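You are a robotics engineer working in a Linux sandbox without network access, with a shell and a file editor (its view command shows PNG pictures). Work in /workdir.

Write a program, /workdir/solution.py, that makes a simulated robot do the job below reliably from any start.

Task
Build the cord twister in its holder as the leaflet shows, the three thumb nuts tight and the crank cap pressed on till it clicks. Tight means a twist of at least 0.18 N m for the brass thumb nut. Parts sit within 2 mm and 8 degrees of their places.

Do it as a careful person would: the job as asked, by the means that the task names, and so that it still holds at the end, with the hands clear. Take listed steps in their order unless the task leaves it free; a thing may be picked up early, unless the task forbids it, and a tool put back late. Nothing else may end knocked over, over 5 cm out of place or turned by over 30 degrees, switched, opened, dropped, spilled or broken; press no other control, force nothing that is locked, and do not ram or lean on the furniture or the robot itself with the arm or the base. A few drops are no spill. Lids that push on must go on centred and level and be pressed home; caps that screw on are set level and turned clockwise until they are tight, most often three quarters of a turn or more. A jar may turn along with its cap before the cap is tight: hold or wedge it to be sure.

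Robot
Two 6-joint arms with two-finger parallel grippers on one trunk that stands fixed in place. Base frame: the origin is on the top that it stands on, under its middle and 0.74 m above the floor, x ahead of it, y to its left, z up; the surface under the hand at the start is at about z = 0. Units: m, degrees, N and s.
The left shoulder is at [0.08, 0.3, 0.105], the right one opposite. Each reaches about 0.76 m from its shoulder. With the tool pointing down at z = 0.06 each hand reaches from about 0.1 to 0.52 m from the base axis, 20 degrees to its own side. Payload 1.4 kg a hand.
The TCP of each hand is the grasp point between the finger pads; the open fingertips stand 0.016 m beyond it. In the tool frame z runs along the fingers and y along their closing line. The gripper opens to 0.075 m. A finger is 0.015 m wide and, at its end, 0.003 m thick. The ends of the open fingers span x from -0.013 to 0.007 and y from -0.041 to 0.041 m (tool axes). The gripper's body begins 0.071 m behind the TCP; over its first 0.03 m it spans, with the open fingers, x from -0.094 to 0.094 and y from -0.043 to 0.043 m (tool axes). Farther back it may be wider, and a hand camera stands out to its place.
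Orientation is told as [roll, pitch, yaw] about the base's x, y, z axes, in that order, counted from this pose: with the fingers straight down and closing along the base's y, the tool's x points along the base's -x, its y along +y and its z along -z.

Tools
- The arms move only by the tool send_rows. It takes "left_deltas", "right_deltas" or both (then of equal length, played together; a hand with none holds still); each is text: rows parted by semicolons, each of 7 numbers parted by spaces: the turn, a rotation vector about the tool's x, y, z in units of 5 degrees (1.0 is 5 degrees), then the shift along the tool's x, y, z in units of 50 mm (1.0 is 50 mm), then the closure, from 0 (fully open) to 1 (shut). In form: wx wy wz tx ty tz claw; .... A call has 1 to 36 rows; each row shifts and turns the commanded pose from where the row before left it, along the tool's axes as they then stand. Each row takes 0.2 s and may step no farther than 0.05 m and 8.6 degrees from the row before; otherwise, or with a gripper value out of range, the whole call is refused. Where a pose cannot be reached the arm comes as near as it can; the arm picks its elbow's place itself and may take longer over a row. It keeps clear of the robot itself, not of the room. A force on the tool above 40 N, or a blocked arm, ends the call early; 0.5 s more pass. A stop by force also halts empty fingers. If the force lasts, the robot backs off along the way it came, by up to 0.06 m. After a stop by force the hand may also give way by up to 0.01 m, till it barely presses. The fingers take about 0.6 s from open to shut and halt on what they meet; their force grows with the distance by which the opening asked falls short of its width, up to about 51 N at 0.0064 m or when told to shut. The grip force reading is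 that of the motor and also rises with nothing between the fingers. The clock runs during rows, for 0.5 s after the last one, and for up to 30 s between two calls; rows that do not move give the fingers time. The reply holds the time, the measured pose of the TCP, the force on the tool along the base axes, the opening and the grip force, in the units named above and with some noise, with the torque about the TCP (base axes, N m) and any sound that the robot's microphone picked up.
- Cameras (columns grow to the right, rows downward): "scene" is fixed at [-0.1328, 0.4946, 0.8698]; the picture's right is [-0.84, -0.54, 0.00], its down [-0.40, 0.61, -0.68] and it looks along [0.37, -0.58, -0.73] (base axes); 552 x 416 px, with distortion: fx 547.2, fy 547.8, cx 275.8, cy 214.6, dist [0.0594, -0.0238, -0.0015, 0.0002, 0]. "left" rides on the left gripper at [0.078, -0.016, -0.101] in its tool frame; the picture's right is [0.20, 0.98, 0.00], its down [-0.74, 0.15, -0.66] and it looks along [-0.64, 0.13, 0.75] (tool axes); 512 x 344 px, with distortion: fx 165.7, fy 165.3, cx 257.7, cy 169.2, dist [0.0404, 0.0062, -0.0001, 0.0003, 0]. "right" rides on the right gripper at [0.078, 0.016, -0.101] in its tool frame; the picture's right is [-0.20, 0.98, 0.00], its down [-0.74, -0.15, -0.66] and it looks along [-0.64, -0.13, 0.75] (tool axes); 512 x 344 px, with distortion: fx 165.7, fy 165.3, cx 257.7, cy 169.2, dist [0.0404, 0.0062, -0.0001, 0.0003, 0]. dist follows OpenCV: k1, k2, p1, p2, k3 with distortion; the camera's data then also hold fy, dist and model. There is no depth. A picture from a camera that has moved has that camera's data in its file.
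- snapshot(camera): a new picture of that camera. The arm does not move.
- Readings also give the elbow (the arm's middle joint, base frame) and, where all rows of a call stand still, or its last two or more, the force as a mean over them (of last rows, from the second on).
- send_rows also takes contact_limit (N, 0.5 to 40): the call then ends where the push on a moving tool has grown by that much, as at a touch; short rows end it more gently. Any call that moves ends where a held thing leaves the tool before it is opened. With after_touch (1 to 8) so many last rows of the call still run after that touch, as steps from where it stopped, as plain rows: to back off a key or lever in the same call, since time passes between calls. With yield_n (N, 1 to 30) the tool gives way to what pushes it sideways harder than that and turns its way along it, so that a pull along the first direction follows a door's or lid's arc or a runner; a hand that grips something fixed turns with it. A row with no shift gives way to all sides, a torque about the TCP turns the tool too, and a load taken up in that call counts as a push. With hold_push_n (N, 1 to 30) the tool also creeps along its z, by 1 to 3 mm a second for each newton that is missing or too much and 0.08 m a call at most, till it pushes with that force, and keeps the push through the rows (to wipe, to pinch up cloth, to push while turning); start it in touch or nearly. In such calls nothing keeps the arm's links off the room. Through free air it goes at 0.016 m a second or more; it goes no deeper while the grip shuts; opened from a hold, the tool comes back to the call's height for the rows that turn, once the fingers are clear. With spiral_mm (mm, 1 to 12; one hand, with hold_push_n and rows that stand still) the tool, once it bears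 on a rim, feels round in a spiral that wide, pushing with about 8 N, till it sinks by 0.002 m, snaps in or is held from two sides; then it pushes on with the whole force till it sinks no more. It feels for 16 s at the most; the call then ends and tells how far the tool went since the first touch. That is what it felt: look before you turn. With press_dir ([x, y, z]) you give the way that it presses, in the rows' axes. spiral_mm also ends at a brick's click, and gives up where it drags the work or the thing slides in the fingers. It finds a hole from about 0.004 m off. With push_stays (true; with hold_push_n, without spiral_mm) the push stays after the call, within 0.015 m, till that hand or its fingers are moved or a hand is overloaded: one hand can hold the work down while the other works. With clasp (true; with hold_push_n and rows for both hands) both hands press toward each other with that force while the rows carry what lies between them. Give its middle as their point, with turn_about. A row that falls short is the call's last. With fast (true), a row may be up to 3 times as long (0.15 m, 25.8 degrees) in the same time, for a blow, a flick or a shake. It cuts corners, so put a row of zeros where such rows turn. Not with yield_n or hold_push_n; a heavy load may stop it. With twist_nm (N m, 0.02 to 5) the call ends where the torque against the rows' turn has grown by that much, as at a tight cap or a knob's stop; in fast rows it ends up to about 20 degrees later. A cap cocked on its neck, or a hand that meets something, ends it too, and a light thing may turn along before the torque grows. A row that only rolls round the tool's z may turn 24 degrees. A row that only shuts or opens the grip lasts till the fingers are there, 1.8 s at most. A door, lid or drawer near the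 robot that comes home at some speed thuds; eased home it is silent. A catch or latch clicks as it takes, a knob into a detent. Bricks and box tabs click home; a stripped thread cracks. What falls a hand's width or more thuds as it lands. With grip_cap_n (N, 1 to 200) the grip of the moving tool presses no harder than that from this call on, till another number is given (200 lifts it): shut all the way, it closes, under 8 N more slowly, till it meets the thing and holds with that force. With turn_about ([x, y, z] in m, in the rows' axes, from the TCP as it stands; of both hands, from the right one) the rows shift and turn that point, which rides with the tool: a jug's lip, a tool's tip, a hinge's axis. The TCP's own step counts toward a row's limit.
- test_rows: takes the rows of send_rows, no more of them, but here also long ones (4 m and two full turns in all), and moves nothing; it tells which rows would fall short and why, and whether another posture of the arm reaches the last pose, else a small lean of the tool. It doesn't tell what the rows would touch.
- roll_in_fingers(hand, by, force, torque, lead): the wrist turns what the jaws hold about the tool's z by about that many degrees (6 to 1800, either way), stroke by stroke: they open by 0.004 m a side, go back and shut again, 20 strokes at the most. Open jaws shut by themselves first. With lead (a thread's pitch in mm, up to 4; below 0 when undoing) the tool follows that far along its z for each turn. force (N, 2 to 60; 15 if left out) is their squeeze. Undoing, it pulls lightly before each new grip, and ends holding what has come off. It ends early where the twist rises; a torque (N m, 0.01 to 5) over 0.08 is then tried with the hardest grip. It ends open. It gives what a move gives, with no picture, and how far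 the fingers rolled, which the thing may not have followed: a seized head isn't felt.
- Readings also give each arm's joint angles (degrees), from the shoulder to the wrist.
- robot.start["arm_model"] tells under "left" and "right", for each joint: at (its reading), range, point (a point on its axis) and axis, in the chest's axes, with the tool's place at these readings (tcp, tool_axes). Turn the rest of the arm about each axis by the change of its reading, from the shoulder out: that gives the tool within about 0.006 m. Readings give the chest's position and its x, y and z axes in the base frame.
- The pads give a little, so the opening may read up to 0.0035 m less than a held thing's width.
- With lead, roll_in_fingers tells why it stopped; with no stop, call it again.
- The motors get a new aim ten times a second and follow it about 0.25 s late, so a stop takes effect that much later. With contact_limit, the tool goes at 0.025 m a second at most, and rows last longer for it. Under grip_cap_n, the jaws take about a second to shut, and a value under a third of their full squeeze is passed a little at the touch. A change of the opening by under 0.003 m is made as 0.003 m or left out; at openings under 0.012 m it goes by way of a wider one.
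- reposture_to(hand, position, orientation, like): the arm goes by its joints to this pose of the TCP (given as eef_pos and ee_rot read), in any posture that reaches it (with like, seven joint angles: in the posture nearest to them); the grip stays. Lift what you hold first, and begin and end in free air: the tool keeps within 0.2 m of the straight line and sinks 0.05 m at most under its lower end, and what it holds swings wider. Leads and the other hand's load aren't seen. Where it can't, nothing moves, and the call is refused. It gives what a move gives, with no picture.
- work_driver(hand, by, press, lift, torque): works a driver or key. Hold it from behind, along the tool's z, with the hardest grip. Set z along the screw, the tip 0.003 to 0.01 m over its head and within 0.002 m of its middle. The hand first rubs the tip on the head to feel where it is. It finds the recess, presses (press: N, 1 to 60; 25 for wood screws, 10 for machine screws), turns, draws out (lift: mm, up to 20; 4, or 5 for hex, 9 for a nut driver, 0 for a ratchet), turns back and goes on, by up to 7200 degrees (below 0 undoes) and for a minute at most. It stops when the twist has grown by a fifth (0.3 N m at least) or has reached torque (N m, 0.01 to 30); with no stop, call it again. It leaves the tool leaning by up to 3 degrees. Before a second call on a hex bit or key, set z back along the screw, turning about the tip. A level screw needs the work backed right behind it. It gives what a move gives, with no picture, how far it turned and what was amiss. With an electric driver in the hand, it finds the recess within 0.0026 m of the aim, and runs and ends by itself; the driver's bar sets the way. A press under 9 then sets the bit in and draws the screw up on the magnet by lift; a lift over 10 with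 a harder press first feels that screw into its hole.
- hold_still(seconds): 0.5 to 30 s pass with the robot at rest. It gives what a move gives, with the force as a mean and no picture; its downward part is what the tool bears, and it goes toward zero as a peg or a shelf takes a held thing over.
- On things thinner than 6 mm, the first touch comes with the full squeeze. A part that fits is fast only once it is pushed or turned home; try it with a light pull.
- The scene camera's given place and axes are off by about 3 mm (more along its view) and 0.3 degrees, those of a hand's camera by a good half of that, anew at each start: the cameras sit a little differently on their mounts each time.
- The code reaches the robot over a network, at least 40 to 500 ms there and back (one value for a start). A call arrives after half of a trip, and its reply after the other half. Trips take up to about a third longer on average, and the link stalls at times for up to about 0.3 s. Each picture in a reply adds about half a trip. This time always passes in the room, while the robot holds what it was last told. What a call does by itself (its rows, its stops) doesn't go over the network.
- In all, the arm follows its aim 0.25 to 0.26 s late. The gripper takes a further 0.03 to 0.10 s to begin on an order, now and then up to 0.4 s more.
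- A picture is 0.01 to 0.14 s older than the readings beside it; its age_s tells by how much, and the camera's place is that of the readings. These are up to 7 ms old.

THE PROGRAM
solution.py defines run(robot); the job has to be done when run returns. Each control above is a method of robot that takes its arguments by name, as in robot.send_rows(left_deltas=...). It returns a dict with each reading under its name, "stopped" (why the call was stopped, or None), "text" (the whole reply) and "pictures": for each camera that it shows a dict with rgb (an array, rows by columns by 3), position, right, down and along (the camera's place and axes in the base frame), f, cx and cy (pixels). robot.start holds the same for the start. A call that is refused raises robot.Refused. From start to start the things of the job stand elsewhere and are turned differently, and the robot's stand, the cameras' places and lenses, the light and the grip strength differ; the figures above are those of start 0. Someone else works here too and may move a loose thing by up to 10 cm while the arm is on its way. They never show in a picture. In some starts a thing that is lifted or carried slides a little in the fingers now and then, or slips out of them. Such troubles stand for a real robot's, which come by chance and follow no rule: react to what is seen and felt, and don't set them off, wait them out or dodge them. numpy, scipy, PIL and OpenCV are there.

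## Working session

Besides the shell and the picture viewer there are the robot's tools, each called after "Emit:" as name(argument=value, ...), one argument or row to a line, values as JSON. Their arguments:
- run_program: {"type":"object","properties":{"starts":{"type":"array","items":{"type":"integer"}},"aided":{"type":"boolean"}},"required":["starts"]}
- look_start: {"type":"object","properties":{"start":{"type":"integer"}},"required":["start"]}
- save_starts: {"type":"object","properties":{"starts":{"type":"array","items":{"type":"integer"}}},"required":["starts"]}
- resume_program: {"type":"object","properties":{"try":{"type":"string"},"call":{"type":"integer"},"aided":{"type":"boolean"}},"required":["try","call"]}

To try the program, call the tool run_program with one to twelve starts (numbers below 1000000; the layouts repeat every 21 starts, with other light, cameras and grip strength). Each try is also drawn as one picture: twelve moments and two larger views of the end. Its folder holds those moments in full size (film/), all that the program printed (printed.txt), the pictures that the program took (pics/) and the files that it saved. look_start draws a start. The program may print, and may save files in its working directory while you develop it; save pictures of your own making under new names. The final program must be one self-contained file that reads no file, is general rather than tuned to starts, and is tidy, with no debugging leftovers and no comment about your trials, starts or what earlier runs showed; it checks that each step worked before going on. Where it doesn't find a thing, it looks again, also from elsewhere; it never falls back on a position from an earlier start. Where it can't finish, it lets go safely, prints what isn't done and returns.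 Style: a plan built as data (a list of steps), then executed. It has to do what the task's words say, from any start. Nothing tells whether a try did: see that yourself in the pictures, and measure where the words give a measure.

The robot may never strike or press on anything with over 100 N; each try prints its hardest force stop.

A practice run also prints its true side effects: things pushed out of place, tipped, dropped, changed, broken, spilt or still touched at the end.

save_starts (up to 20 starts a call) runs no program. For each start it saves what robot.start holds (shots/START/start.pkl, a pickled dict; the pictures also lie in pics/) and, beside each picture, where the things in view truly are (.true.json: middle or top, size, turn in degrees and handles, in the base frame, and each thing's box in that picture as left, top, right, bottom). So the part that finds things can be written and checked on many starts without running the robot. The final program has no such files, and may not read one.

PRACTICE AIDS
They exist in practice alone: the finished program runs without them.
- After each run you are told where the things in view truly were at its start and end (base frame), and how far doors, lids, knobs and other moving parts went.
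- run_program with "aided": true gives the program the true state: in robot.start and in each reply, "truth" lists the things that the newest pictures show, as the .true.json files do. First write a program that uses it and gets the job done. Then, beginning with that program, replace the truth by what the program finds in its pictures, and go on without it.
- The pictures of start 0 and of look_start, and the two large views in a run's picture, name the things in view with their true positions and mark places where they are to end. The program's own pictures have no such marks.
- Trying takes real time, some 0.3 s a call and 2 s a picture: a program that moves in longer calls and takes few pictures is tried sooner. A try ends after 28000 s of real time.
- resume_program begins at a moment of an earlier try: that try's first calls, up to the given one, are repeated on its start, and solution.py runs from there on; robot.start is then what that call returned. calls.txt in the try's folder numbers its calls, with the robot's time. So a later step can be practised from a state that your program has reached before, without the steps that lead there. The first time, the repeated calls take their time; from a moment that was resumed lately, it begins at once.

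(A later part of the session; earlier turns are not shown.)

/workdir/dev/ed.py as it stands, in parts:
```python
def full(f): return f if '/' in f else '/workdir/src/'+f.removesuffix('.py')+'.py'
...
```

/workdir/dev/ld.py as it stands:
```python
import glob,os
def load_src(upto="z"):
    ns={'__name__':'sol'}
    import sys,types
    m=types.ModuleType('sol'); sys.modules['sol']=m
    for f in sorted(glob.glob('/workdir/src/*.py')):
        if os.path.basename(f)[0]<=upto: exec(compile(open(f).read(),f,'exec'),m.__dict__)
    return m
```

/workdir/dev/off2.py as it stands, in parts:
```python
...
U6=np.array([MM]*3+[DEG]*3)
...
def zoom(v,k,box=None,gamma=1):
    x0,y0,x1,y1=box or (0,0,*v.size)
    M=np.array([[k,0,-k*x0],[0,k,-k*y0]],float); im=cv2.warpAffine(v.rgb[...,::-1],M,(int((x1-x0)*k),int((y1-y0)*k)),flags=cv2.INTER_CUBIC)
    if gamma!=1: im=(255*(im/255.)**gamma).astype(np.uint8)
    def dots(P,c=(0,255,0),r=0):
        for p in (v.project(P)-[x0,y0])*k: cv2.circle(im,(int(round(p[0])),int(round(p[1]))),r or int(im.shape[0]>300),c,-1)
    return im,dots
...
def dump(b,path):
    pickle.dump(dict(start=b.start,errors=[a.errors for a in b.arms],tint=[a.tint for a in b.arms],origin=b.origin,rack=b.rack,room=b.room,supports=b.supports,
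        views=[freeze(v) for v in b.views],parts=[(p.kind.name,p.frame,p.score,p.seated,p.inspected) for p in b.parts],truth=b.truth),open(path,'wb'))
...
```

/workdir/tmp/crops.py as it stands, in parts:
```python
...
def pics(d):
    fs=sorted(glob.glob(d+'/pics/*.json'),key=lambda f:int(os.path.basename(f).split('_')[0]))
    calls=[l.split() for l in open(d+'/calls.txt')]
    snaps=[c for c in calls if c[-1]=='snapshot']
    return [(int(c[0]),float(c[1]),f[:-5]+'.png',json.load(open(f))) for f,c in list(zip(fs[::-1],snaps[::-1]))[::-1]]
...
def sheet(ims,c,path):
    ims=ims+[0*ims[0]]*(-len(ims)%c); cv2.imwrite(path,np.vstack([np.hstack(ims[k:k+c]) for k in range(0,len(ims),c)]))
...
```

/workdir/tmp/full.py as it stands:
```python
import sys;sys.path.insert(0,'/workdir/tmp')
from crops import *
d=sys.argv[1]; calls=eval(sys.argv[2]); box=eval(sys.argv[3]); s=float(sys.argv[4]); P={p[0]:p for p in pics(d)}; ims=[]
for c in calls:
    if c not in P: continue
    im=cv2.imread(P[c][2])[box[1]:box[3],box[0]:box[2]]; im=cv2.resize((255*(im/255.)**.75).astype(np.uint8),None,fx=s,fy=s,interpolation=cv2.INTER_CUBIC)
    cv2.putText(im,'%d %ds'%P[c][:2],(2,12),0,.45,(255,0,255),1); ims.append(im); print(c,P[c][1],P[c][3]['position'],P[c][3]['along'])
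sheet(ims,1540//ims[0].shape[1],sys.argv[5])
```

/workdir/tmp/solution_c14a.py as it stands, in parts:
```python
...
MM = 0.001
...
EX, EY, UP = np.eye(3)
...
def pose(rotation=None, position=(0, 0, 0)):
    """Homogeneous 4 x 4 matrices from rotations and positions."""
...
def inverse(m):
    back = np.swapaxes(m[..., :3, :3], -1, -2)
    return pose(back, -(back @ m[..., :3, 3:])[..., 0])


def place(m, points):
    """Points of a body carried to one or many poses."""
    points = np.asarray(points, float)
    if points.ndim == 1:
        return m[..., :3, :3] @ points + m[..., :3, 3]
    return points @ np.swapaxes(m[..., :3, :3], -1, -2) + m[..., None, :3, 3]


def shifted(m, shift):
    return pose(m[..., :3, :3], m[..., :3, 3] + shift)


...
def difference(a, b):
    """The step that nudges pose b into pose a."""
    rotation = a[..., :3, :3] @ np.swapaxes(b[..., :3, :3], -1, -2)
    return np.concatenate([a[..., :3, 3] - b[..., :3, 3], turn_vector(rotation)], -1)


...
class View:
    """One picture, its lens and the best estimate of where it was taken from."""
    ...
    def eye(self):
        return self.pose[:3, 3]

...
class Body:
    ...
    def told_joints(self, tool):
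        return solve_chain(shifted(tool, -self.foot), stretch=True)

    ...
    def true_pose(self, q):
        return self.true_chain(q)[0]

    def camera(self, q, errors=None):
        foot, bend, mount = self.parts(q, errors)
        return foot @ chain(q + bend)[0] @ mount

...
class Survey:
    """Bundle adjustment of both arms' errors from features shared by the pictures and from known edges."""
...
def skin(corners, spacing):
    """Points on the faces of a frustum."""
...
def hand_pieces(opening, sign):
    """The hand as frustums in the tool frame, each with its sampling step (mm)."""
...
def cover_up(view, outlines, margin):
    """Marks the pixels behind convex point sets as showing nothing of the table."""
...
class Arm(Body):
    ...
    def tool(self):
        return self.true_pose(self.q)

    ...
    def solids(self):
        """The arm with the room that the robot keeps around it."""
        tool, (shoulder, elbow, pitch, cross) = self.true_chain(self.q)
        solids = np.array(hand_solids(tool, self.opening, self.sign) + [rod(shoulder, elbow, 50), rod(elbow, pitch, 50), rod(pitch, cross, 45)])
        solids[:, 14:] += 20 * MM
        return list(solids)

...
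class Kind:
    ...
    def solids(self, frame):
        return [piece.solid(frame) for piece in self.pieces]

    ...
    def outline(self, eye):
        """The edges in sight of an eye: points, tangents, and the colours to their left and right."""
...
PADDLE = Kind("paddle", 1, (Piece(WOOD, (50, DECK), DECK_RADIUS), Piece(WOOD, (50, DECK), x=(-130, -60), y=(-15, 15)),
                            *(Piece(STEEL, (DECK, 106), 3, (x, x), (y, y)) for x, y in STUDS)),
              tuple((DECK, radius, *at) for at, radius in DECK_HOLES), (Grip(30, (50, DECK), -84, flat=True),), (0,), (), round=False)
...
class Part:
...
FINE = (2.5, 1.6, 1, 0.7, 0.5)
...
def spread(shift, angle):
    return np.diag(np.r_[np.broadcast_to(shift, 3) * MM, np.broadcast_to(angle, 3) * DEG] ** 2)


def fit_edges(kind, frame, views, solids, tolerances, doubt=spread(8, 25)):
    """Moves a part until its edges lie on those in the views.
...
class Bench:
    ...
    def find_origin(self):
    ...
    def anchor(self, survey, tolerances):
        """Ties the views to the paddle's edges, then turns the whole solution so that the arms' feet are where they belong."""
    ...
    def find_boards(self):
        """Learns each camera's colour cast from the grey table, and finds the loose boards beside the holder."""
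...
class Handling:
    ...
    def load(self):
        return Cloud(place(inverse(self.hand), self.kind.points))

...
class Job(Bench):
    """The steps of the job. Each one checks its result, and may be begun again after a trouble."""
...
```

View /workdir/tmp/a.png

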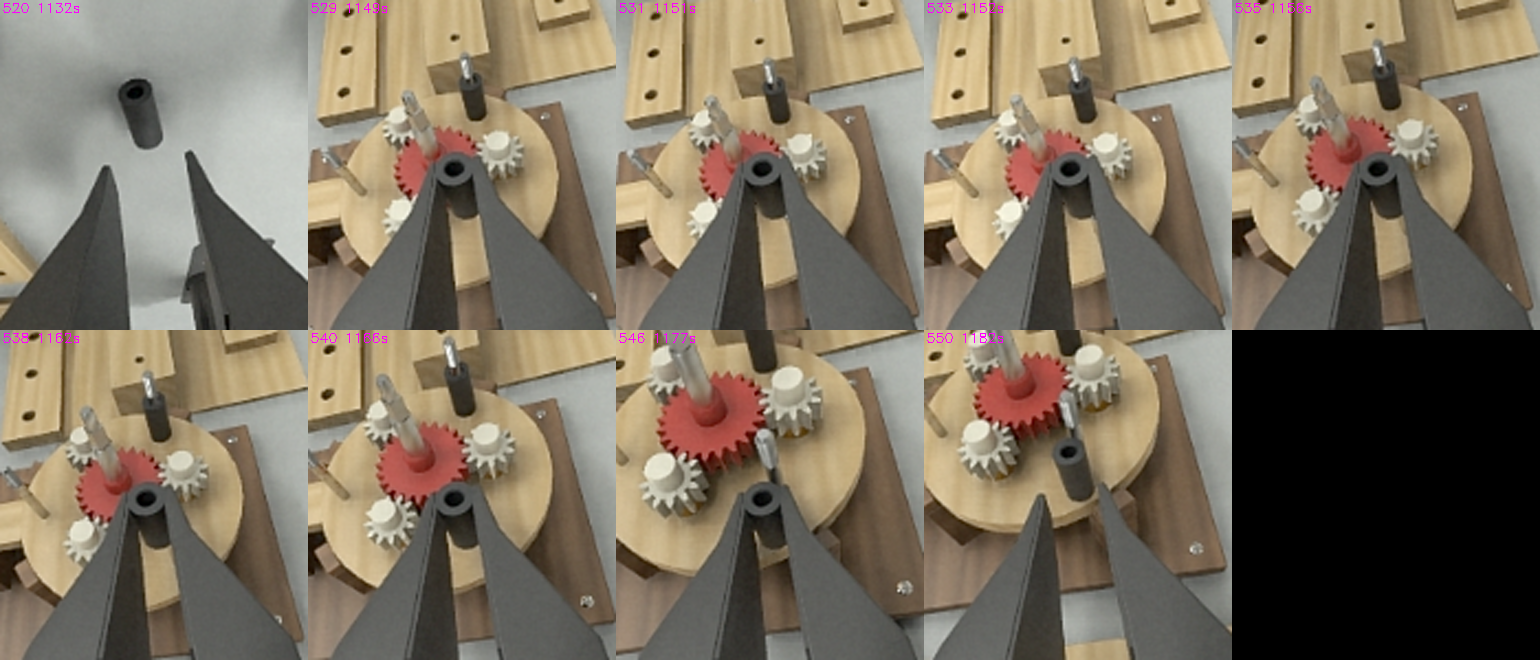

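View /workdir/tmp/b.png

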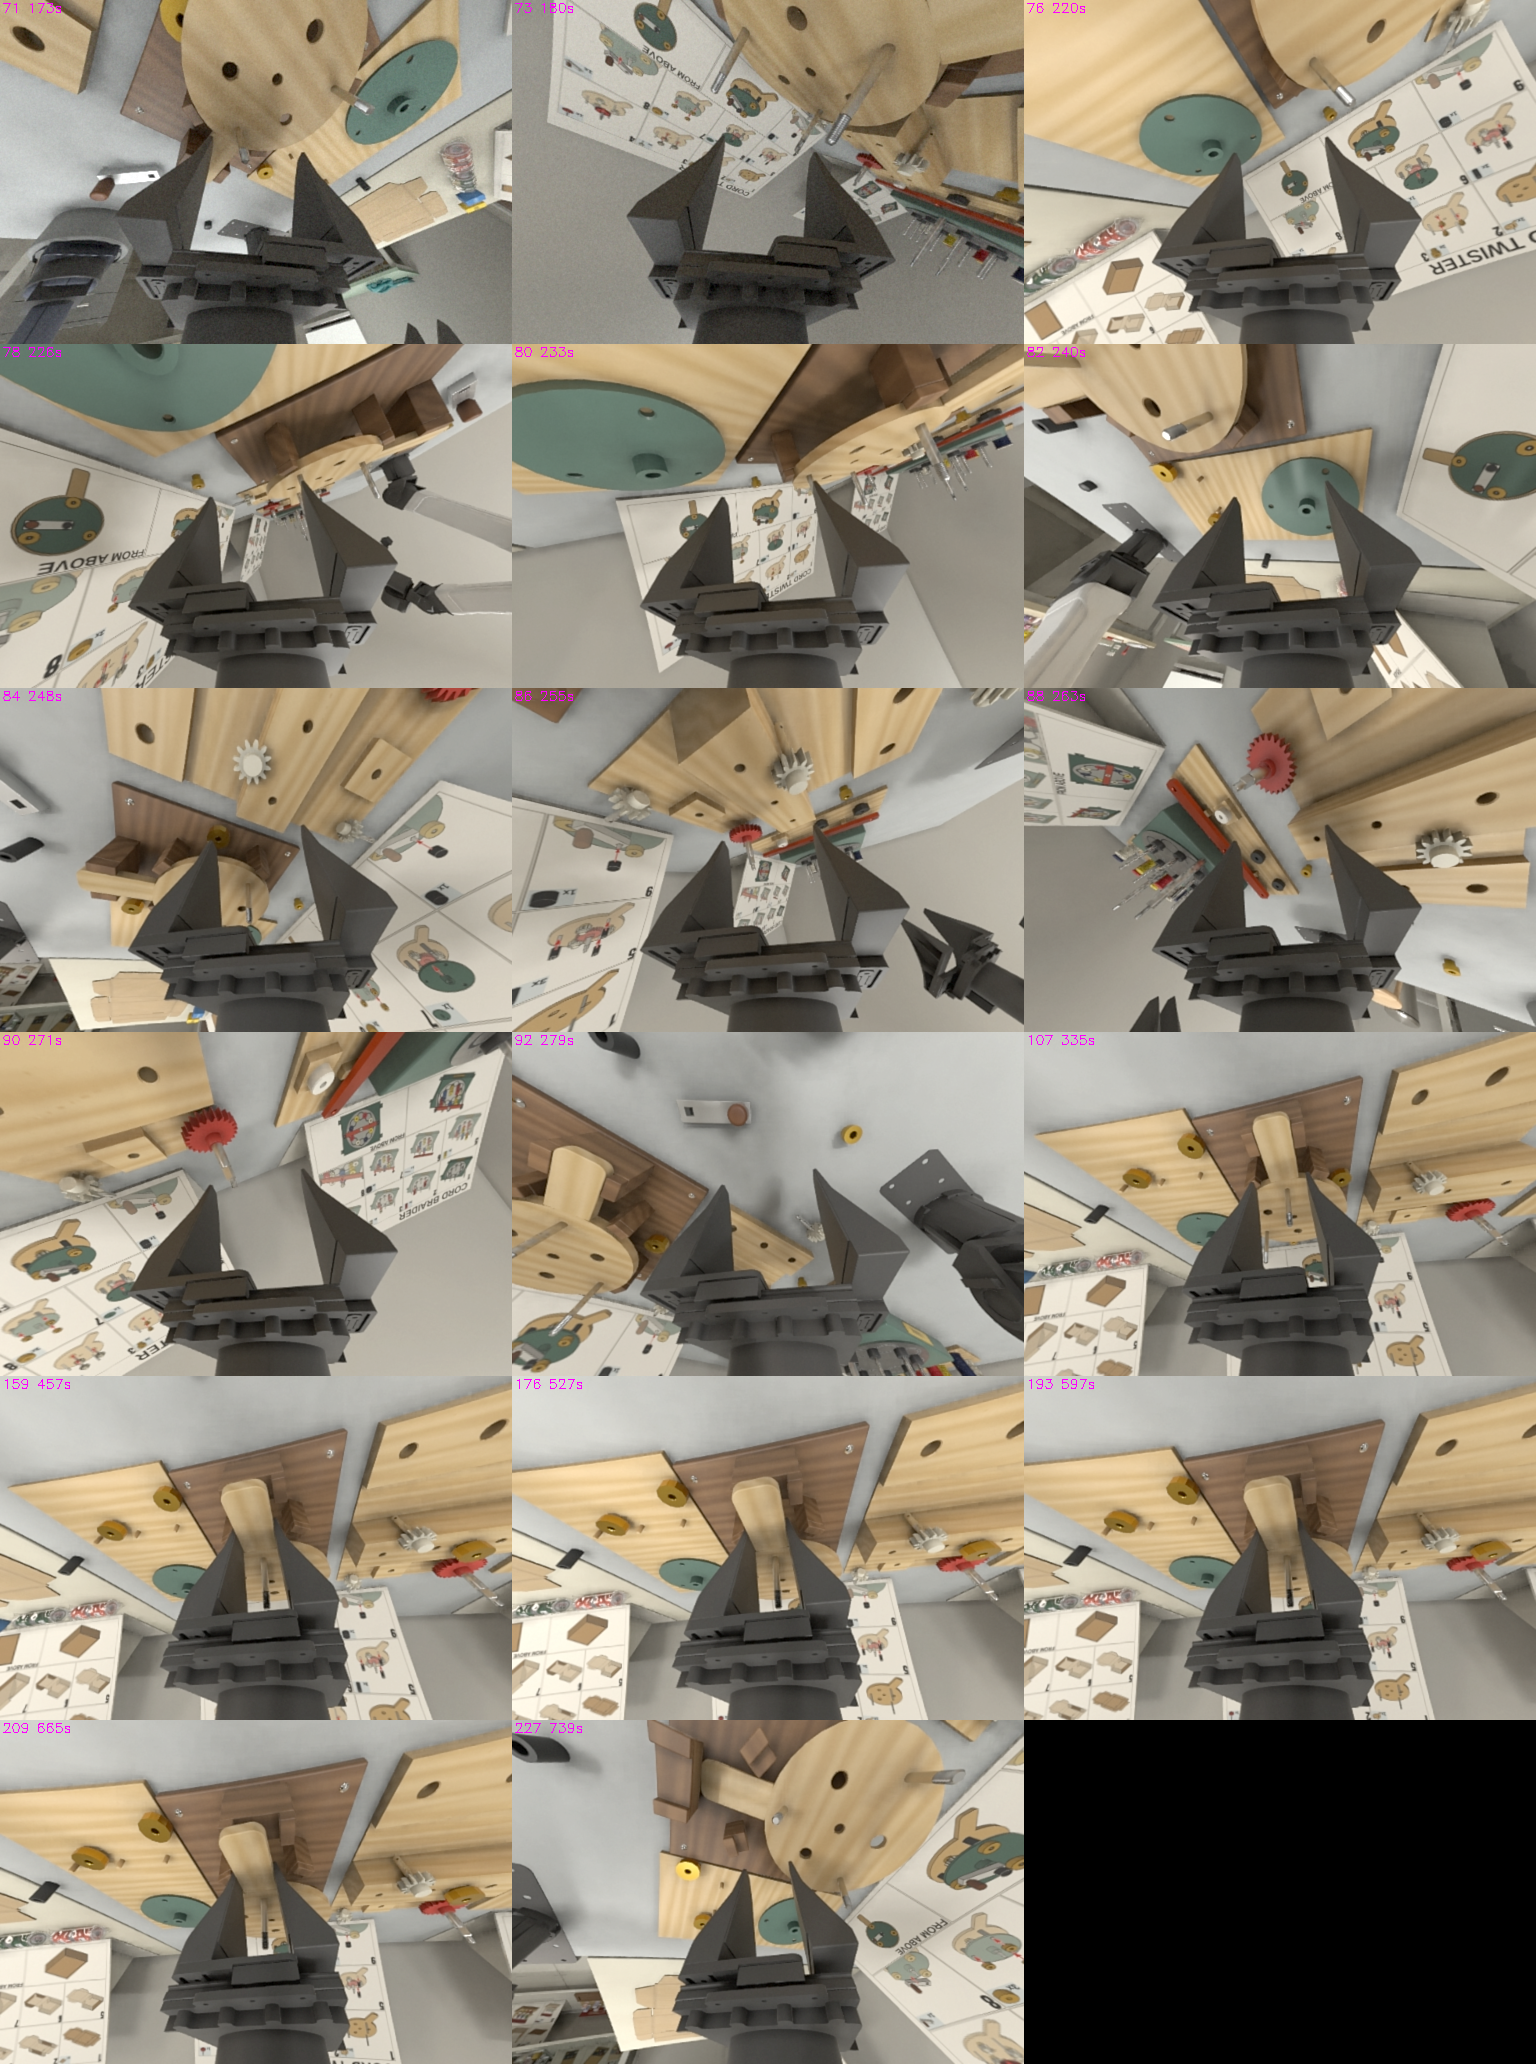

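```bash
cd /workdir
cp -r src tmp/src_c14; for f in runs/04[4-7]_*/out.txt; do if grep -q "aside" $f; then echo $f; awk '/STEP s4/{p=1} /STEP s5/{p=0} p' $f | grep -E "measure|PADDLE|TROUBLE" | cut -c1-200; fi; done | head -90; grep -h "paddle" runs/04[89]_*/printed.txt runs/051_*/printed.txt | sort | uniq -c
```

```text
runs/045_start101/out.txt
 202  533.5 measure [ 2.  -0.2  0.4  0.3  1.6  0.8] sd [1.1 0.5 0.4] off [0. 0. 0.]  0s
 218  579.4 PADDLE True [0.6 0.5 0.  0.  0.  0.3] [] 3s
runs/045_start85/out.txt
 136  376.9 measure [-0.1  0.3 -0.2 -0.3  0.4 -0. ] sd [0.9 0.5 0.3] off [0. 0. 0.]  0s
 152  423.1 PADDLE True [-0.6 -0.6  0.   0.   0.  -0.2] [([0.318, -0.055, 0.078], -90.0, 0)] 3s
runs/045_start88/out.txt
 135  329.4 measure [ 0.2 -0.   0.9  0.   0.6  0.3] sd [0.8 0.5 0.3] off [0. 0. 0.] T[ 1.6 -0.  -0.4] t1 0s
 151  374.9 PADDLE True [ 0.8  0.2  0.   0.   0.  -0.3] [([0.318, -0.155, 0.078], -90.0, 0)] 3s
runs/045_start89/out.txt
 178  438.6 measure [ 1.1 -0.8 -0.8  0.6  0.6  0.3] sd [1.1 0.5 0.4] off [0. 0. 0.]  0s
 194  482.9 PADDLE True [ 1.2 -0.4  0.   0.   0.   0.1] [] 3s
runs/045_start90/out.txt
 192  482.0 measure [ 1.6 -0.4  0.6  0.2  0.9  0.8] sd [0.9 0.5 0.3] off [0. 0. 0.] T[ 0.3  0.6 -0.9] t1 0s
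 208  527.5 PADDLE True [ 1.3  0.2  0.   0.   0.  -0.3] [([0.318, -0.055, 0.078], -90.0, 0)] 3s
runs/045_start95/out.txt
 197  478.0 measure [ 2.2  0.1  0.  -0.3  2.1 -0.9] sd [1.1 0.5 0.4] off [0. 0. 0.]  0s
 213  519.9 PADDLE True [ 0.7  0.2  0.   0.   0.  -0.4] [] 3s
runs/045_start96/out.txt
 117  274.5 measure [ 1.3 -0.4 -0.1  0.5  1.4  0.7] sd [0.8 0.5 0.3] off [0. 0. 0.]  0s
 133  317.0 PADDLE True [0.7 0.4 0.  0.  0.  0.2] [] 3s
runs/045_start97/out.txt
 175  428.5 measure [ 1.8 -0.4  0.9  0.2  1.2  1. ] sd [0.9 0.5 0.3] off [0. 0. 0.]  0s
 191  471.3 PADDLE True [-0.7  0.7  0.   0.   0.   0.4] [] 3s
runs/047_start105/out.txt
 137  431.7 measure [ 2.5 -0.4 -0.8  0.4  1.8  0.8] sd [0.8 0.5 0.3] off [0. 0. 0.] T[0.3 0.2 0.9] t1 0s
 153  475.1 PADDLE True [ 1.  -0.6  0.   0.   0.   0.1] [([0.318, -0.155, 0.078], -90.0, 0)] 3s
runs/047_start113/out.txt
 147  367.8 measure [ 8.8 -0.4  4.3  0.3  6.7  1.2] sd [0.8 0.6 0.4] off [0. 0. 0.]  0s
 160  426.7 TROUBLE paddle in its holder: the paddle did not sink into its holder
 164  431.6 measure [ 0.9  0.7  1.1 -0.5 -0.2 -0.1] sd [1.1 0.6 0.4] off [0. 0. 0.]  0s
 180  475.5 PADDLE True [0.2 0.1 0.  0.  0.  0.2] [] 3s
runs/047_start117/out.txt
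 125  295.9 measure [ 0.3 -0.8  0.3  0.5  0.7  0.8] sd [0.8 0.5 0.3] off [0. 0. 0.]  0s
 141  338.6 PADDLE True [ 0.7  0.5  0.   0.   0.  -0.2] [] 4s
runs/047_start120/out.txt
 124  320.2 measure [ 3.7  0.1 -1.4  0.1  2.1  0.7] sd [0.8 0.7 0.4] off [0. 0. 0.] T[-0.3  0.3  2.2] t1 0s
 140  368.2 PADDLE True [ 1.7 -0.1  0.   0.   0.  -0.3] [] 3s
runs/047_start121/out.txt
 135  338.7 measure [-0.8 -0.4  0.8  0.1 -0.1  0.2] sd [0.8 0.5 0.3] off [0. 0. 0.]  0s
 151  384.6 PADDLE True [-0.6 -0.5  0.   0.   0.   0.1] [] 4s
runs/047_start123/out.txt
 155  425.9 measure [ 2.  -0.4 -0.4  0.5  1.4  0.7] sd [0.8 0.5 0.3] off [0. 0. 0.] T[0.6 0.5 0.9] t1 0s
 171  473.8 PADDLE True [ 1.9 -0.8  0.   0.   0.  -0.1] [([0.318, -0.055, 0.078], -90.0, 0)] 3s
runs/047_start124/out.txt
 164  372.8 measure [ 0.  -0.6  0.9  0.3  0.1  0.7] sd [0.7 0.3 0.2] off [0. 0. 0.] T[-0.9 -0.3  0.8] t3 0s
 180  417.7 PADDLE True [-1.   0.1  0.   0.   0.   0.4] [([0.317, -0.155, 0.078], -90.0, 0)] 3s
runs/047_start125/out.txt
 146  345.9 measure [-1.  -1.3  0.7  0.6  0.3 -0.1] sd [0.8 0.6 0.3] off [0. 0. 0.]  0s
 162  389.9 PADDLE True [-0.8  1.8  0.   0.   0.  -0. ] [] 4s
      1 Stopped at 'paddle in its holder': it went wrong too often. Not done: paddle in its holder, find the other parts, bush 1, bush 2, bush 3, pinion 1, pinion 2, pinion 3, drive gear, spacer 1, spacer 2, spacer 3, cover, thumb nut 1 on its stud, thumb nut 2 on its stud, thumb nut 3 on its stud, thumb nut 1 tight, thumb nut 2 tight, thumb nut 3 tight, crank, crank cap.
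      2 paddle in its holder: the fingers missed a paddle
      6 paddle in its holder: the paddle cannot be lifted
      3 paddle in its holder: the paddle did not sink into its holder
      1 paddle in its holder: the paddle does not sit in its holder
```

```bash
cd /workdir; cat src/b_camera.py | sed -n 1,134p; sed -n 1,60p src/c_calib.py; cat dev/off2.py; grep -h -B1 FILLED runs/047_*/out.txt | grep -v '^--' | cut -c1-110 | grep FILLED | head -70
```

```text
# ---------------------------------------------------------------- pictures

class View:
    """One picture, its lens and the best estimate of where it was taken from."""

    def __init__(self, picture, arm=None):
        self.rgb = np.ascontiguousarray(picture["rgb"])
        self.focal = np.array([picture["f"], picture.get("fy", picture["f"])], float)
        self.middle = np.array([picture["cx"], picture["cy"]], float)
        self.dist = np.array(picture.get("dist", np.zeros(5)), float)
        self.size = np.array(self.rgb.shape[1::-1])
        self.pose, self.arm, self.arm_solids = np.eye(4), arm, np.zeros((0, 16))
        self.open = np.ones(self.rgb.shape[:2], bool)

    def white(self):
        """The colour of a well lit grey thing in this picture."""
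        return self.arm.tint * np.percentile(self.rgb[::3, ::3, 1][self.open[::3, ::3]], 75)

    @property
    def eye(self):
        return self.pose[:3, 3]

    def blocks(self, solids):
        """Solids that may hide things in this picture: the given ones, and the arms as they then stood."""
        return np.concatenate([solids, self.arm_solids])

    def local(self, points):
        return (np.asarray(points, float) - self.eye) @ self.pose[:3, :3]

    def project(self, points):
        c = self.local(points)
        depth = np.maximum(c[..., 2], 1e-4)
        x, y = np.clip(c[..., 0] / depth, -3, 3), np.clip(c[..., 1] / depth, -3, 3)
        k1, k2, p1, p2, k3 = self.dist
        r = x * x + y * y
        gain = 1 + np.minimum(r, 4 if k2 >= 0 else 1) * (k1 + np.minimum(r, 4 if k2 >= 0 else 1) * (k2 + r * k3))
        u = x * gain + 2 * p1 * x * y + p2 * (r + 2 * x * x)
        v = y * gain + p1 * (r + 2 * y * y) + 2 * p2 * x * y
        return np.stack([u, v], -1) * self.focal + self.middle

    def slopes(self, pixels):
        """Undistorted x/z and y/z of pixels."""
        pixels = np.asarray(pixels, float)
        lens = np.array([[self.focal[0], 0, self.middle[0]], [0, self.focal[1], self.middle[1]], [0, 0, 1]])
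        stop = (cv2.TERM_CRITERIA_COUNT, 12, 0)
        flat = cv2.undistortPointsIter(pixels.reshape(-1, 1, 2), lens, self.dist, None, None, stop)
        return flat.reshape(pixels.shape)

    def rays(self, pixels):
        slopes = self.slopes(pixels)
        return unit(np.concatenate([slopes, np.ones_like(slopes[..., :1])], -1) @ self.pose[:3, :3].T)

    def on_level(self, pixels, height):
        rays = self.rays(pixels)
        return self.eye + rays * (height - self.eye[2]) / rays[..., 2:]

    def shows(self, pixels, margin=2):
        """Whether pixels lie in the picture and off the hand's own fingers."""
        inside = ((pixels >= margin) & (pixels <= self.size - 1 - margin)).all(-1)
        at = np.clip(np.rint(pixels).astype(int), 0, self.size - 1)
        return inside & self.open[at[..., 1], at[..., 0]]

    def gradient(self, points):
        """How the pixels of points move as the points do: (n, 2, 3)."""
        moved = self.project(points[:, None] + 1e-5 * np.eye(4, 3))
        return (moved[:, :3] - moved[:, 3:]).transpose(0, 2, 1) / 1e-5


def sample(image, pixels):
    """Image values at an array of pixels."""
    flat = np.asarray(pixels, np.float32).reshape(-1, 2)
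    if not len(flat):
        return np.zeros(pixels.shape[:-1] + image.shape[2:], np.float32)
    grid = np.resize(flat, (-(-len(flat) // 256), 256, 2))
    values = cv2.remap(image, grid, None, cv2.INTER_LINEAR, borderMode=cv2.BORDER_REPLICATE).astype(np.float32)
    return values.reshape((-1,) + image.shape[2:])[:len(flat)].reshape(pixels.shape[:-1] + image.shape[2:])


def level_grid(x_range, y_range, step, height=0.0):
    x, y = np.meshgrid(np.arange(*x_range, step), np.arange(*y_range, step), indexing="ij")
    return np.stack([x, y, np.full_like(x, height)], -1)


def edge_equations(view, points, tangents, tolerance, favour):
    """Looks across each model edge point for the picture's edge.

    favour gives, for the colours on both sides of a place, how much that looks like the edge sought. The result is
    weighted equations, rows @ (shift of each point) = misses, and for each point how well an edge lies on it.
    """
    pixels, slope = view.project(points), view.gradient(points)
    along = unit(np.einsum("nab,nb->na", slope, tangents))
    normals = np.stack([-along[:, 1], along[:, 0]], 1)
    reach = max(1.5, 2.5 * tolerance)
    steps = np.arange(-2 * math.ceil(reach) - 4, 2 * math.ceil(reach) + 5) * 0.5
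    lines = pixels[:, None] + steps[:, None] * normals[:, None] + np.array([-0.8, 0, 0.8])[:, None, None, None] * along[:, None]
    profile = sample(view.rgb, lines).mean(0)
    strength = norm(profile[:, 4:] - profile[:, :-4] + profile[:, 3:-1] - profile[:, 1:-3])
    peaks = (strength[:, 1:-1] >= strength[:, :-2]) & (strength[:, 1:-1] > strength[:, 2:])
    merit = peaks * favour(profile[:, :-6], profile[:, 6:])
    best = (merit * np.sqrt(strength[:, 1:-1]) * np.exp(-0.5 * (steps[3:-3] / reach) ** 2)).argmax(1)
    rows = np.arange(len(points))
    before, top, after = (strength[rows, best + k] for k in range(3))
    offsets = steps[3 + best] + 0.25 * np.clip((before - after) / np.minimum(before - 2 * top + after, -1e-6), -1, 1)
    clear = view.shows(pixels + offsets[:, None] * normals)
    support = clear * merit[rows, best] * np.clip((top - 8) / 25, 0, 1) / (1 + (offsets / tolerance / 1.5) ** 2)
    weight = np.sqrt(support / (1 + (offsets / tolerance / 1.5) ** 2)) / 0.5
    return np.einsum("na,nab->nb", normals, slope) * weight[:, None], offsets * weight, support


def darkening(left, right):
    return np.clip((left - right)[..., :2].sum(-1) / 20, 0, 1)


def circle(radius, count, middle=(0, 0, 0)):
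    """Points and counter-clockwise tangents of a level circle."""
    angles = (np.arange(count) + 0.5) * 2 * math.pi / count
    return np.asarray(middle) + radius * heading(angles), heading(angles + math.pi / 2)


def polyline(corners, spacing):
    """Points and tangents along straight pieces."""
    points, tangents = [], []
    for a, b in zip(np.asarray(corners, float), np.asarray(corners, float)[1:]):
        count = max(1, round(norm(b - a) / spacing))
        points.append(a + (np.arange(count)[:, None] + 0.5) / count * (b - a))
        tangents.append(np.tile(unit(b - a), (count, 1)))
    return np.concatenate(points), np.concatenate(tangents)


def joined(pieces):
    return tuple(np.concatenate(column) for column in zip(*pieces))


# ---------------------------------------------------------------- where an arm truly is

CAMERA_TURN = {"right": (-0.51518, -0.63271, 1.68977), "left": (-0.5997, -0.48825, 1.3037)}


class Body:
    """Turns an arm's readings into true poses and back.

    The errors are joint offsets, a shifted and tilted foot, a shifted camera mount and joints that
    bend under gravity. All are fitted from the pictures at each start.
    """

    SPREAD = np.concatenate([np.array([1, 1.5, 1.5, 4, 3, 4]) * DEG, [15 * MM] * 3, [1.5 * DEG] * 3,
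                             [2.5 * MM] * 3, [0.06 * DEG] * 3, np.array([0.01, 0.03, 0.08, 0.3, 0.8, 1]) * DEG])
    PLAY = np.array([0.14, 0.03, 0.03, 0.1, 0.1, 0.08]) * DEG

    def __init__(self, side, start):
        self.side = side
        self.sign = 1 if side == "right" else -1
        self.foot = np.array([BASE_X, -self.sign * BASE_Y, 0.0])
        ranges = np.radians(np.array(start["arm_model"][side]["range"])[[0, 1, 3, 4, 5, 6]])
        ranges[4] -= math.pi / 2
        self.limits = np.sort(ranges * np.array([self.sign, 1, 1, 1, -self.sign, -self.sign])[:, None])
        self.told_mount = pose(turn(CAMERA_TURN[side]), (0.0776, self.sign * 0.016, -0.1012))
        self.errors = np.zeros(len(self.SPREAD))

    def read_pose(self, reply):
        angles = Rotation.from_euler("xyz", reply[self.side + "_ee_rot"], degrees=True)
        return pose(angles.as_matrix() @ TOOL_DOWN, reply[self.side + "_eef_pos"])

    def told_pose(self, q):
        return shifted(chain(q)[0], self.foot)

    def told_joints(self, tool):
        return solve_chain(shifted(tool, -self.foot), stretch=True)

    def parts(self, q, errors=None):
        e = self.errors if errors is None else errors
        bend = e[:6] + e[18:24] * gravity_torques(q)
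        return pose(turn(e[9:12]), self.foot + e[6:9]), bend, nudged(self.told_mount, e[12:18])

    @property
    def mount(self):
        return nudged(self.told_mount, self.errors[12:18])

    def true_chain(self, q):
        foot, bend, _ = self.parts(q)
        tool, centres = chain(q + bend)
        return foot @ tool, place(foot, centres)

    def true_pose(self, q):
        return self.true_chain(q)[0]

    def camera(self, q, errors=None):
        foot, bend, mount = self.parts(q, errors)
        return foot @ chain(q + bend)[0] @ mount

    def doubt(self, q):
"offline benches from saved surveys"
import sys,os,glob;sys.path.insert(0,'/workdir/dev')
import ld;sol=ld.load_src();from sol import *
from rec import *
np.set_printoptions(precision=2,suppress=True,linewidth=200)
U6=np.array([MM]*3+[DEG]*3)
NAMES=('brass bush','pinion spindle','spacer','drive gear','gear cover','twister crank','brass thumb nut','crank cap'); KIND=dict(zip(NAMES,(BUSH,PINION,SPACER,DRIVE,COVER,CRANK,NUT,CAP)))
def zoom(v,k,box=None,gamma=1):
    x0,y0,x1,y1=box or (0,0,*v.size)
    M=np.array([[k,0,-k*x0],[0,k,-k*y0]],float); im=cv2.warpAffine(v.rgb[...,::-1],M,(int((x1-x0)*k),int((y1-y0)*k)),flags=cv2.INTER_CUBIC)
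    if gamma!=1: im=(255*(im/255.)**gamma).astype(np.uint8)
    def dots(P,c=(0,255,0),r=0):
        for p in (v.project(P)-[x0,y0])*k: cv2.circle(im,(int(round(p[0])),int(round(p[1]))),r or int(im.shape[0]>300),c,-1)
    return im,dots
def around(v,p,size,out=300,gamma=1):
    c=v.project(p); h=size/2*v.focal[0]/v.local(p)[2]
    return zoom(v,(out+.01)/(2*h),(c[0]-h,c[1]-h,c[0]+h,c[1]+h),gamma)
def sheet(ims,n,path='/workdir/tmp/a.png'):
    ims=list(ims); ims+=[0*ims[0]]*(-len(ims)%n); cv2.imwrite(path,np.vstack([np.hstack(ims[i:i+n]) for i in range(0,len(ims),n)]))
def draw(v,kind,F,size=None,out=200,gamma=.7,more=()):
    im,d=around(v,place(F,kind.middle),size or 2.6*kind.size+.006,out,gamma); P,T,s=kind.outline(place(inverse(F),v.eye)); d(place(F,P))
    for k,G in more: d(place(G,k.outline(place(inverse(G),v.eye))[0]),(0,0,255))
    return im
def true_frame(origin): return origin@inverse(flat_pose(.348,round((origin[1,3]+.005)/.05)*.05-.005,0))
def truth_frame(kind,t,M):
    R=axis_turn(2,np.radians(t['yaw']))@axis_turn(0,np.radians(t['tilt'])); P=kind.points; c=(P.min(0)+P.max(0))/2
    F=M@pose(R,np.array(t['centre'])-R@c)
    return F@flat_pose(0,0,90*DEG) if kind is COVER else F
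def true_parts(truth,M): return [Part(KIND[t['name']],truth_frame(KIND[t['name']],t,M)) for t in truth if t['name'] in KIND and 'centre' in t]
def dump(b,path):
    pickle.dump(dict(start=b.start,errors=[a.errors for a in b.arms],tint=[a.tint for a in b.arms],origin=b.origin,rack=b.rack,room=b.room,supports=b.supports,
        views=[freeze(v) for v in b.views],parts=[(p.kind.name,p.frame,p.score,p.seated,p.inspected) for p in b.parts],truth=b.truth),open(path,'wb'))
def undump(path,robot=None,views=True):
    D=pickle.load(open(path,'rb'))
    class R: start=D['start']
    b=Bench(R); A={a.side:a for a in b.arms}; b.start=D['start']; K={k.name:k for k in KINDS+(PADDLE,)}
    for a,e,t in zip(b.arms,D['errors'],D['tint']): a.errors=e; a.tint=t; a.q=a.parked; a.command=a.told_pose(a.q)
    b.origin,b.rack,b.room,b.supports,b.truth=(D[k] for k in('origin','rack','room','supports','truth')); b.views=[thaw(d,sol,A) for d in D['views']] if views else []
    b.room[:6]=room_solids(b.origin)[:6]; b.parts=[Part(K[n],*r) for n,*r in D['parts']]; b.paddle=b.parts[0]; b.M=true_frame(b.origin); return b
def convert(run):
    D=pickle.load(open('/workdir/runs/'+run+'/data.pkl','rb'))
    class R: start=D['start']
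    b=Bench(R); A={a.side:a for a in b.arms}; V=[thaw(d,sol,A) for d in D['views']]; b.start={k:v for k,v in D['start'].items() if k!='pictures'}
    for v in V: v.pose=v.arm.camera(v.q); v.arm_solids=np.zeros((0,16)); v.__dict__.pop('white',None)
    b.views=V[:24]; b.find_origin(); b.views=V
    for v in V[24:]: v.pose=v.arm.camera(v.q)
    b.anchor(Survey(b.arms,b.views),(2,1.5,1,.7,.6,.5,.4)); b.find_boards()
    b.truth=list({(t['name'],tuple(np.round(np.array(t['centre'])/.003))):t for v in V for t in getattr(v,'truth',None) or [] if 'centre' in t}.values())
    dump(b,'/workdir/tmp/bench_%s.pkl'%run.split('start')[1])
 234  718.3 FILLED False ov0.08 0.09432192848564222 [ 0.8 -1.1  0.1]
 380  961.1 FILLED True ov0.81 0.6039699035939958 [-2.4  1.2  0.2]
 494 1161.5 FILLED False ov0.07 0.07996486671925862 [ 0.3 -0.2  1.8]
 640 1358.6 FILLED False ov0.00 0.04308725964930427 [0.  0.8 0.2]
 726 1483.6 FILLED True ov0.91 0.7561355977814554 [-0.3 -0.2  0.3]
1102 2201.3 FILLED False ov0.08 0.060302218593801804 [-202.8   89.  -122. ]
 108  267.2 FILLED False ov0.08 0.08990419728547407 [0.7 0.8 0.3]
 283  584.9 FILLED True ov0.82 0.5493903769557429 [-0.4 -0.7  0.3]
 374  743.6 FILLED True ov0.66 0.5316581815465509 [ 0.4 -0.3  1.3]
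 380  761.0 FILLED False ov0.03 0.06710422361366081 [ 0.3 -0.5  0.2]
 545 1011.0 FILLED False ov0.00 0.16541439724460033 [-0.7  0.1  0.5]
 641 1152.7 FILLED False ov0.00 0.1598781512088182 [ 0.4  0.5 -1.5]
 734 1293.0 FILLED False ov0.00 0.12925806296575185 [ 0.3 -0.5 -1.8]
 829 1434.5 FILLED False ov0.00 0.14320159309086258 [-0.2 -0.5  1. ]
 933 1601.7 FILLED False ov0.01 0.15797202079364453 [-0.9  0.6  0.1]
1030 1746.3 FILLED False ov0.01 0.18011210731081675 [-1.2  0.2  0.3]
 161  370.7 FILLED True ov0.90 0.5763683380361324 [ 0.6  0.1 -1.1]
 214  458.6 FILLED False ov0.01 0.11042445275997678 [ 0.8 -0.2  5.3]
 313  624.9 FILLED False ov0.00 0.10353862544567281 [0.  0.5 3.8]
 464  856.1 FILLED False ov0.03 0.07079795893725536 [0.5 0.1 1.3]
 680 1238.0 FILLED True ov0.89 0.6807053880730191 [-0.2  0.6  0.1]
 711 1284.8 FILLED True ov0.90 0.6659493358912894 [ 0.1  0.8 -0.6]
 197  541.6 FILLED True ov0.91 0.732795962184036 [ 0.9 -0.1 -0.3]
 228  598.1 FILLED True ov0.92 0.6526452472246792 [-0.5  0.3 -0.8]
 492 1063.2 FILLED True ov0.76 0.6334066502548973 [-0.2 -0.5  0.1]
 498 1077.7 FILLED False ov0.01 0.06939983255893405 [-0.6  0.1 -0.9]
 677 1344.2 FILLED False ov0.00 0.04629144720584389 [ 0.5  1.8 -1.6]
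 872 1746.9 FILLED False ov0.00 0.14855427131401502 [-0.6  1.3  1.5]
 914 1819.6 FILLED True ov0.73 0.6479375692293511 [-0.4 -0.5  0.7]
 186  489.7 FILLED False ov0.08 0.12194220176275397 [ 0.7  0.6 -0.2]
 419  881.2 FILLED True ov0.76 0.5393261370218698 [-3.3  0.6  1.5]
 477  974.3 FILLED True ov0.82 0.5471173170290798 [-0.7  1.2 -0.2]
 483  987.5 FILLED False ov0.00 0.08187116091925843 [-0.5 -0.2 -0.6]
 520 1048.0 FILLED True ov0.64 0.42902357522779433 [-0.  -0.1  0.2]
 967 1789.8 FILLED True ov0.75 0.565849945954979 [-0.4 -0.4  0.1]
 171  382.0 FILLED True ov0.91 0.6550612726088543 [ 0.6  0.3 -1. ]
 177  398.3 FILLED False ov0.02 0.06547047759093216 [0.1 0.  1.4]
 206  448.5 FILLED False ov0.05 0.10924091038473889 [ 0.4 -0.   0.5]
 235  493.9 FILLED True ov0.89 0.6916022963731366 [ 0.  -0.5 -0.6]
 280  582.4 FILLED True ov0.77 0.5658377954043293 [-0.   1.4  0.2]
 504  942.7 FILLED False ov0.07 0.09423012811494905 [0.3 0.1 2.5]
 538  997.1 FILLED False ov0.02 0.145738718723481 [-1.1 -0.1  0.3]
 624 1090.5 FILLED False ov0.00 0.03142359850829293 [ 0.2 -0.6 -0.8]
 655 1128.5 FILLED True ov0.90 0.6780384180096575 [-0.4  0.2  0.9]
 836 1515.5 FILLED False ov0.00 0.12306587902519484 [-0.8 -0.   2.5]
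 922 1676.8 FILLED False ov0.55 0.36391976659559755 [-1.2 -2.1  0.8]
 183  438.1 FILLED True ov0.90 0.7271037170280722 [-0.4 -0.3 -0.7]
 347  735.1 FILLED True ov0.81 0.5248175456790465 [-0.   1.6  0.7]
 484 1001.3 FILLED False ov0.01 0.12290977816039707 [1.7 2.1 2.7]
 558 1133.2 FILLED True ov0.87 0.5904869761787777 [-0.1  0.5 -0.7]
 966 1895.9 FILLED False ov0.00 0.16043858690501664 [-1.2  1.8  1.7]
 171  420.5 FILLED True ov0.92 0.6797849829677874 [ 0.8  0.2 -0.7]
 202  475.9 FILLED True ov0.90 0.732696892030505 [ 0.3  0.2 -0.4]
 311  666.0 FILLED False ov0.00 0.10218335385422866 [ 0.5 -0.4  2.9]
 614 1162.5 FILLED True ov0.92 0.30752099589168447 [-0.6 -0.   0.8]
 647 1213.7 FILLED True ov0.89 0.7136878457229249 [-0.8  0.2 -0.2]
 228  531.4 FILLED True ov0.90 0.7161378427967388 [-0.3  0.2 -0.5]
 409  870.1 FILLED False ov0.00 0.11529380447789729 [ 0.9 -0.2  3.7]
 437  922.0 FILLED False ov0.11 0.12315709333654362 [-1.8 -1.2  3.4]
 522 1060.1 FILLED False ov0.03 0.08148577241052302 [-0.2  1.1  2. ]
 556 1118.8 FILLED True ov0.77 0.6588631433288245 [-0.  -0.3  0.2]
 562 1133.0 FILLED False ov0.03 0.07767554758835352 [-0.2 -0.3  0.2]
 775 1438.8 FILLED False ov0.51 0.21828635667422622 [ 0.5 -0.5 -0.7]
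 828 1540.2 FILLED False ov0.00 0.02602255068446668 [0.4 0.5 0.4]
 856 1589.7 FILLED False ov0.00 0.02802052797204614 [-0.7 -0.2 -0. ]
 881 1635.4 FILLED False ov0.00 0.02061496306488635 [-0.1 -0.3  0.6]
 908 1682.4 FILLED False ov0.00 0.04349168653747607 [0.5 1.9 2. ]
 927 1714.9 FILLED False ov0.00 0.01829388351192237 [-0.6  1.2  1.7]
1033 2003.6 FILLED False ov0.00 0.03963659380265351 [0.4 0.6 1.7]
 284  680.9 FILLED True ov0.69 0.5151417429241623 [ 0.  -0.3  1.3]
```

```bash
cd /workdir; cat > dev/replay.py <<'E'
"views of an unaided run, with its survey redone offline"
import sys;sys.path[:0]=['/workdir/dev','/workdir/tmp']
from off2 import *
import crops
START=pickle.load(open('/workdir/tmp/bench_42.pkl','rb'))['start']
def view(b,p,opening=.075):
    n,t,f,j=p; arm=b.arms['left' in f.split('/')[-1]]
    v=View(dict(j,rgb=cv2.imread(f)[...,::-1]),arm)
    u,_,w=np.linalg.svd(np.c_[j['right'],j['down'],j['along']])
    v.q=arm.q=arm.told_joints(pose(u@w,np.array(j['position']))@inverse(arm.told_mount)); v.pose=arm.mount
    cover_up(v,[skin(c,10) for c,_ in hand_pieces(opening,arm.sign)[:-2]],4); v.pose=arm.camera(v.q); v.call=n; return v
def bench(run):
    class R: start=START
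    b=Job(R); P=crops.pics('/workdir/runs/'+run); b.pics={p[0]:p for p in P}; path='/workdir/tmp/rp_%s.pkl'%run
    if not os.path.exists(path):
        b.views=[view(b,p) for p in P[:24]]; b.find_origin(); b.views+=[view(b,p) for p in P[24:34]]
        b.anchor(Survey(b.arms,b.views),(2,1.5,1,.7,.6,.5,.4)); b.find_boards()
        pickle.dump(([a.errors for a in b.arms],[a.tint for a in b.arms],b.origin,b.rack,b.room,b.supports),open(path,'wb'))
    E,T,b.origin,b.rack,b.room,b.supports=pickle.load(open(path,'rb'))
    for a,e,t in zip(b.arms,E,T): a.errors,a.tint=e,t
    b.paddle=Part(PADDLE,b.origin,seated=True); b.parts=[b.paddle]; return b
if __name__=='__main__':
    for r in sys.argv[1:]: print(r,bench(r).origin[:3,3])
E
time (python3 dev/replay.py 051_start167 051_start148 & python3 dev/replay.py 051_start162; wait)
cat > tmp/t150.py <<'E'
import sys;sys.path.insert(0,'/workdir/dev')
from replay import *
b=bench('051_start167'); ims=[]
v=view(b,b.pics[107],.045); arm=v.arm
for c in (159,176,193,209):
    v=view(b,b.pics[c],.028); tool=arm.true_pose(v.q)
    if c==159: hand=inverse(shifted(b.origin,25*MM*UP))@tool; print(inverse(hand)[:3,3]/MM, np.degrees(np.arccos(-hand[2,2])))
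    F=tool@inverse(hand); axes=np.kron(np.eye(2),tool[:3,:3]); up=spread((0,0,1.5),(0,0,1.5))
    for play,tol in ((1,FINE),(4,(6,4)+FINE)):
        G,e,_=fit_edges(PADDLE,F,[v],b.solids(b.paddle),tol,axes@spread((play,.6,play),(.7,2.8,.7))@axes.T+up); print(c,play,axes.T@difference(F,G)/U6,'%.2f'%e)
    im,d=zoom(v,4,(190,90,320,260),.7); d(place(F,PADDLE.outline(place(inverse(F),v.eye))[0]),(0,0,255),1); d(place(G,PADDLE.outline(place(inverse(G),v.eye))[0]),(0,255,0),1); ims.append(im)
sheet(ims[:3],3)
E
python3 tmp/t150.py
```

```text
051_start162 [ 0.35 -0.15  0.  ]
051_start167 [ 0.35 -0.07  0.  ]
051_start148 [ 0.34 -0.06  0.  ]
[-82.85   2.79  70.4 ] 6.560380106906155
159 1 [ 3.47  1.64  2.95  0.2   3.78 -1.46] 0.23
159 4 [-0.06  2.08  5.77 -0.16  2.55 -1.55] 0.25
176 1 [2.84 0.58 1.64 0.47 2.83 0.44] 0.23
176 4 [-8.01  1.66  6.1   0.37 -1.39 -2.49] 0.24
193 1 [-1.1   0.93 -1.02  0.76 -0.83  0.12] 0.25
193 4 [-12.36   1.57   5.     0.75  -3.54  -3.08] 0.25
209 1 [-0.12 -1.84 -4.67  1.73 -0.16  1.7 ] 0.24
209 4 [-19.15   1.22   4.61   0.75  -6.64  -3.56] 0.24
real	0m32.132s
user	0m55.967s
sys	0m1.965s
```

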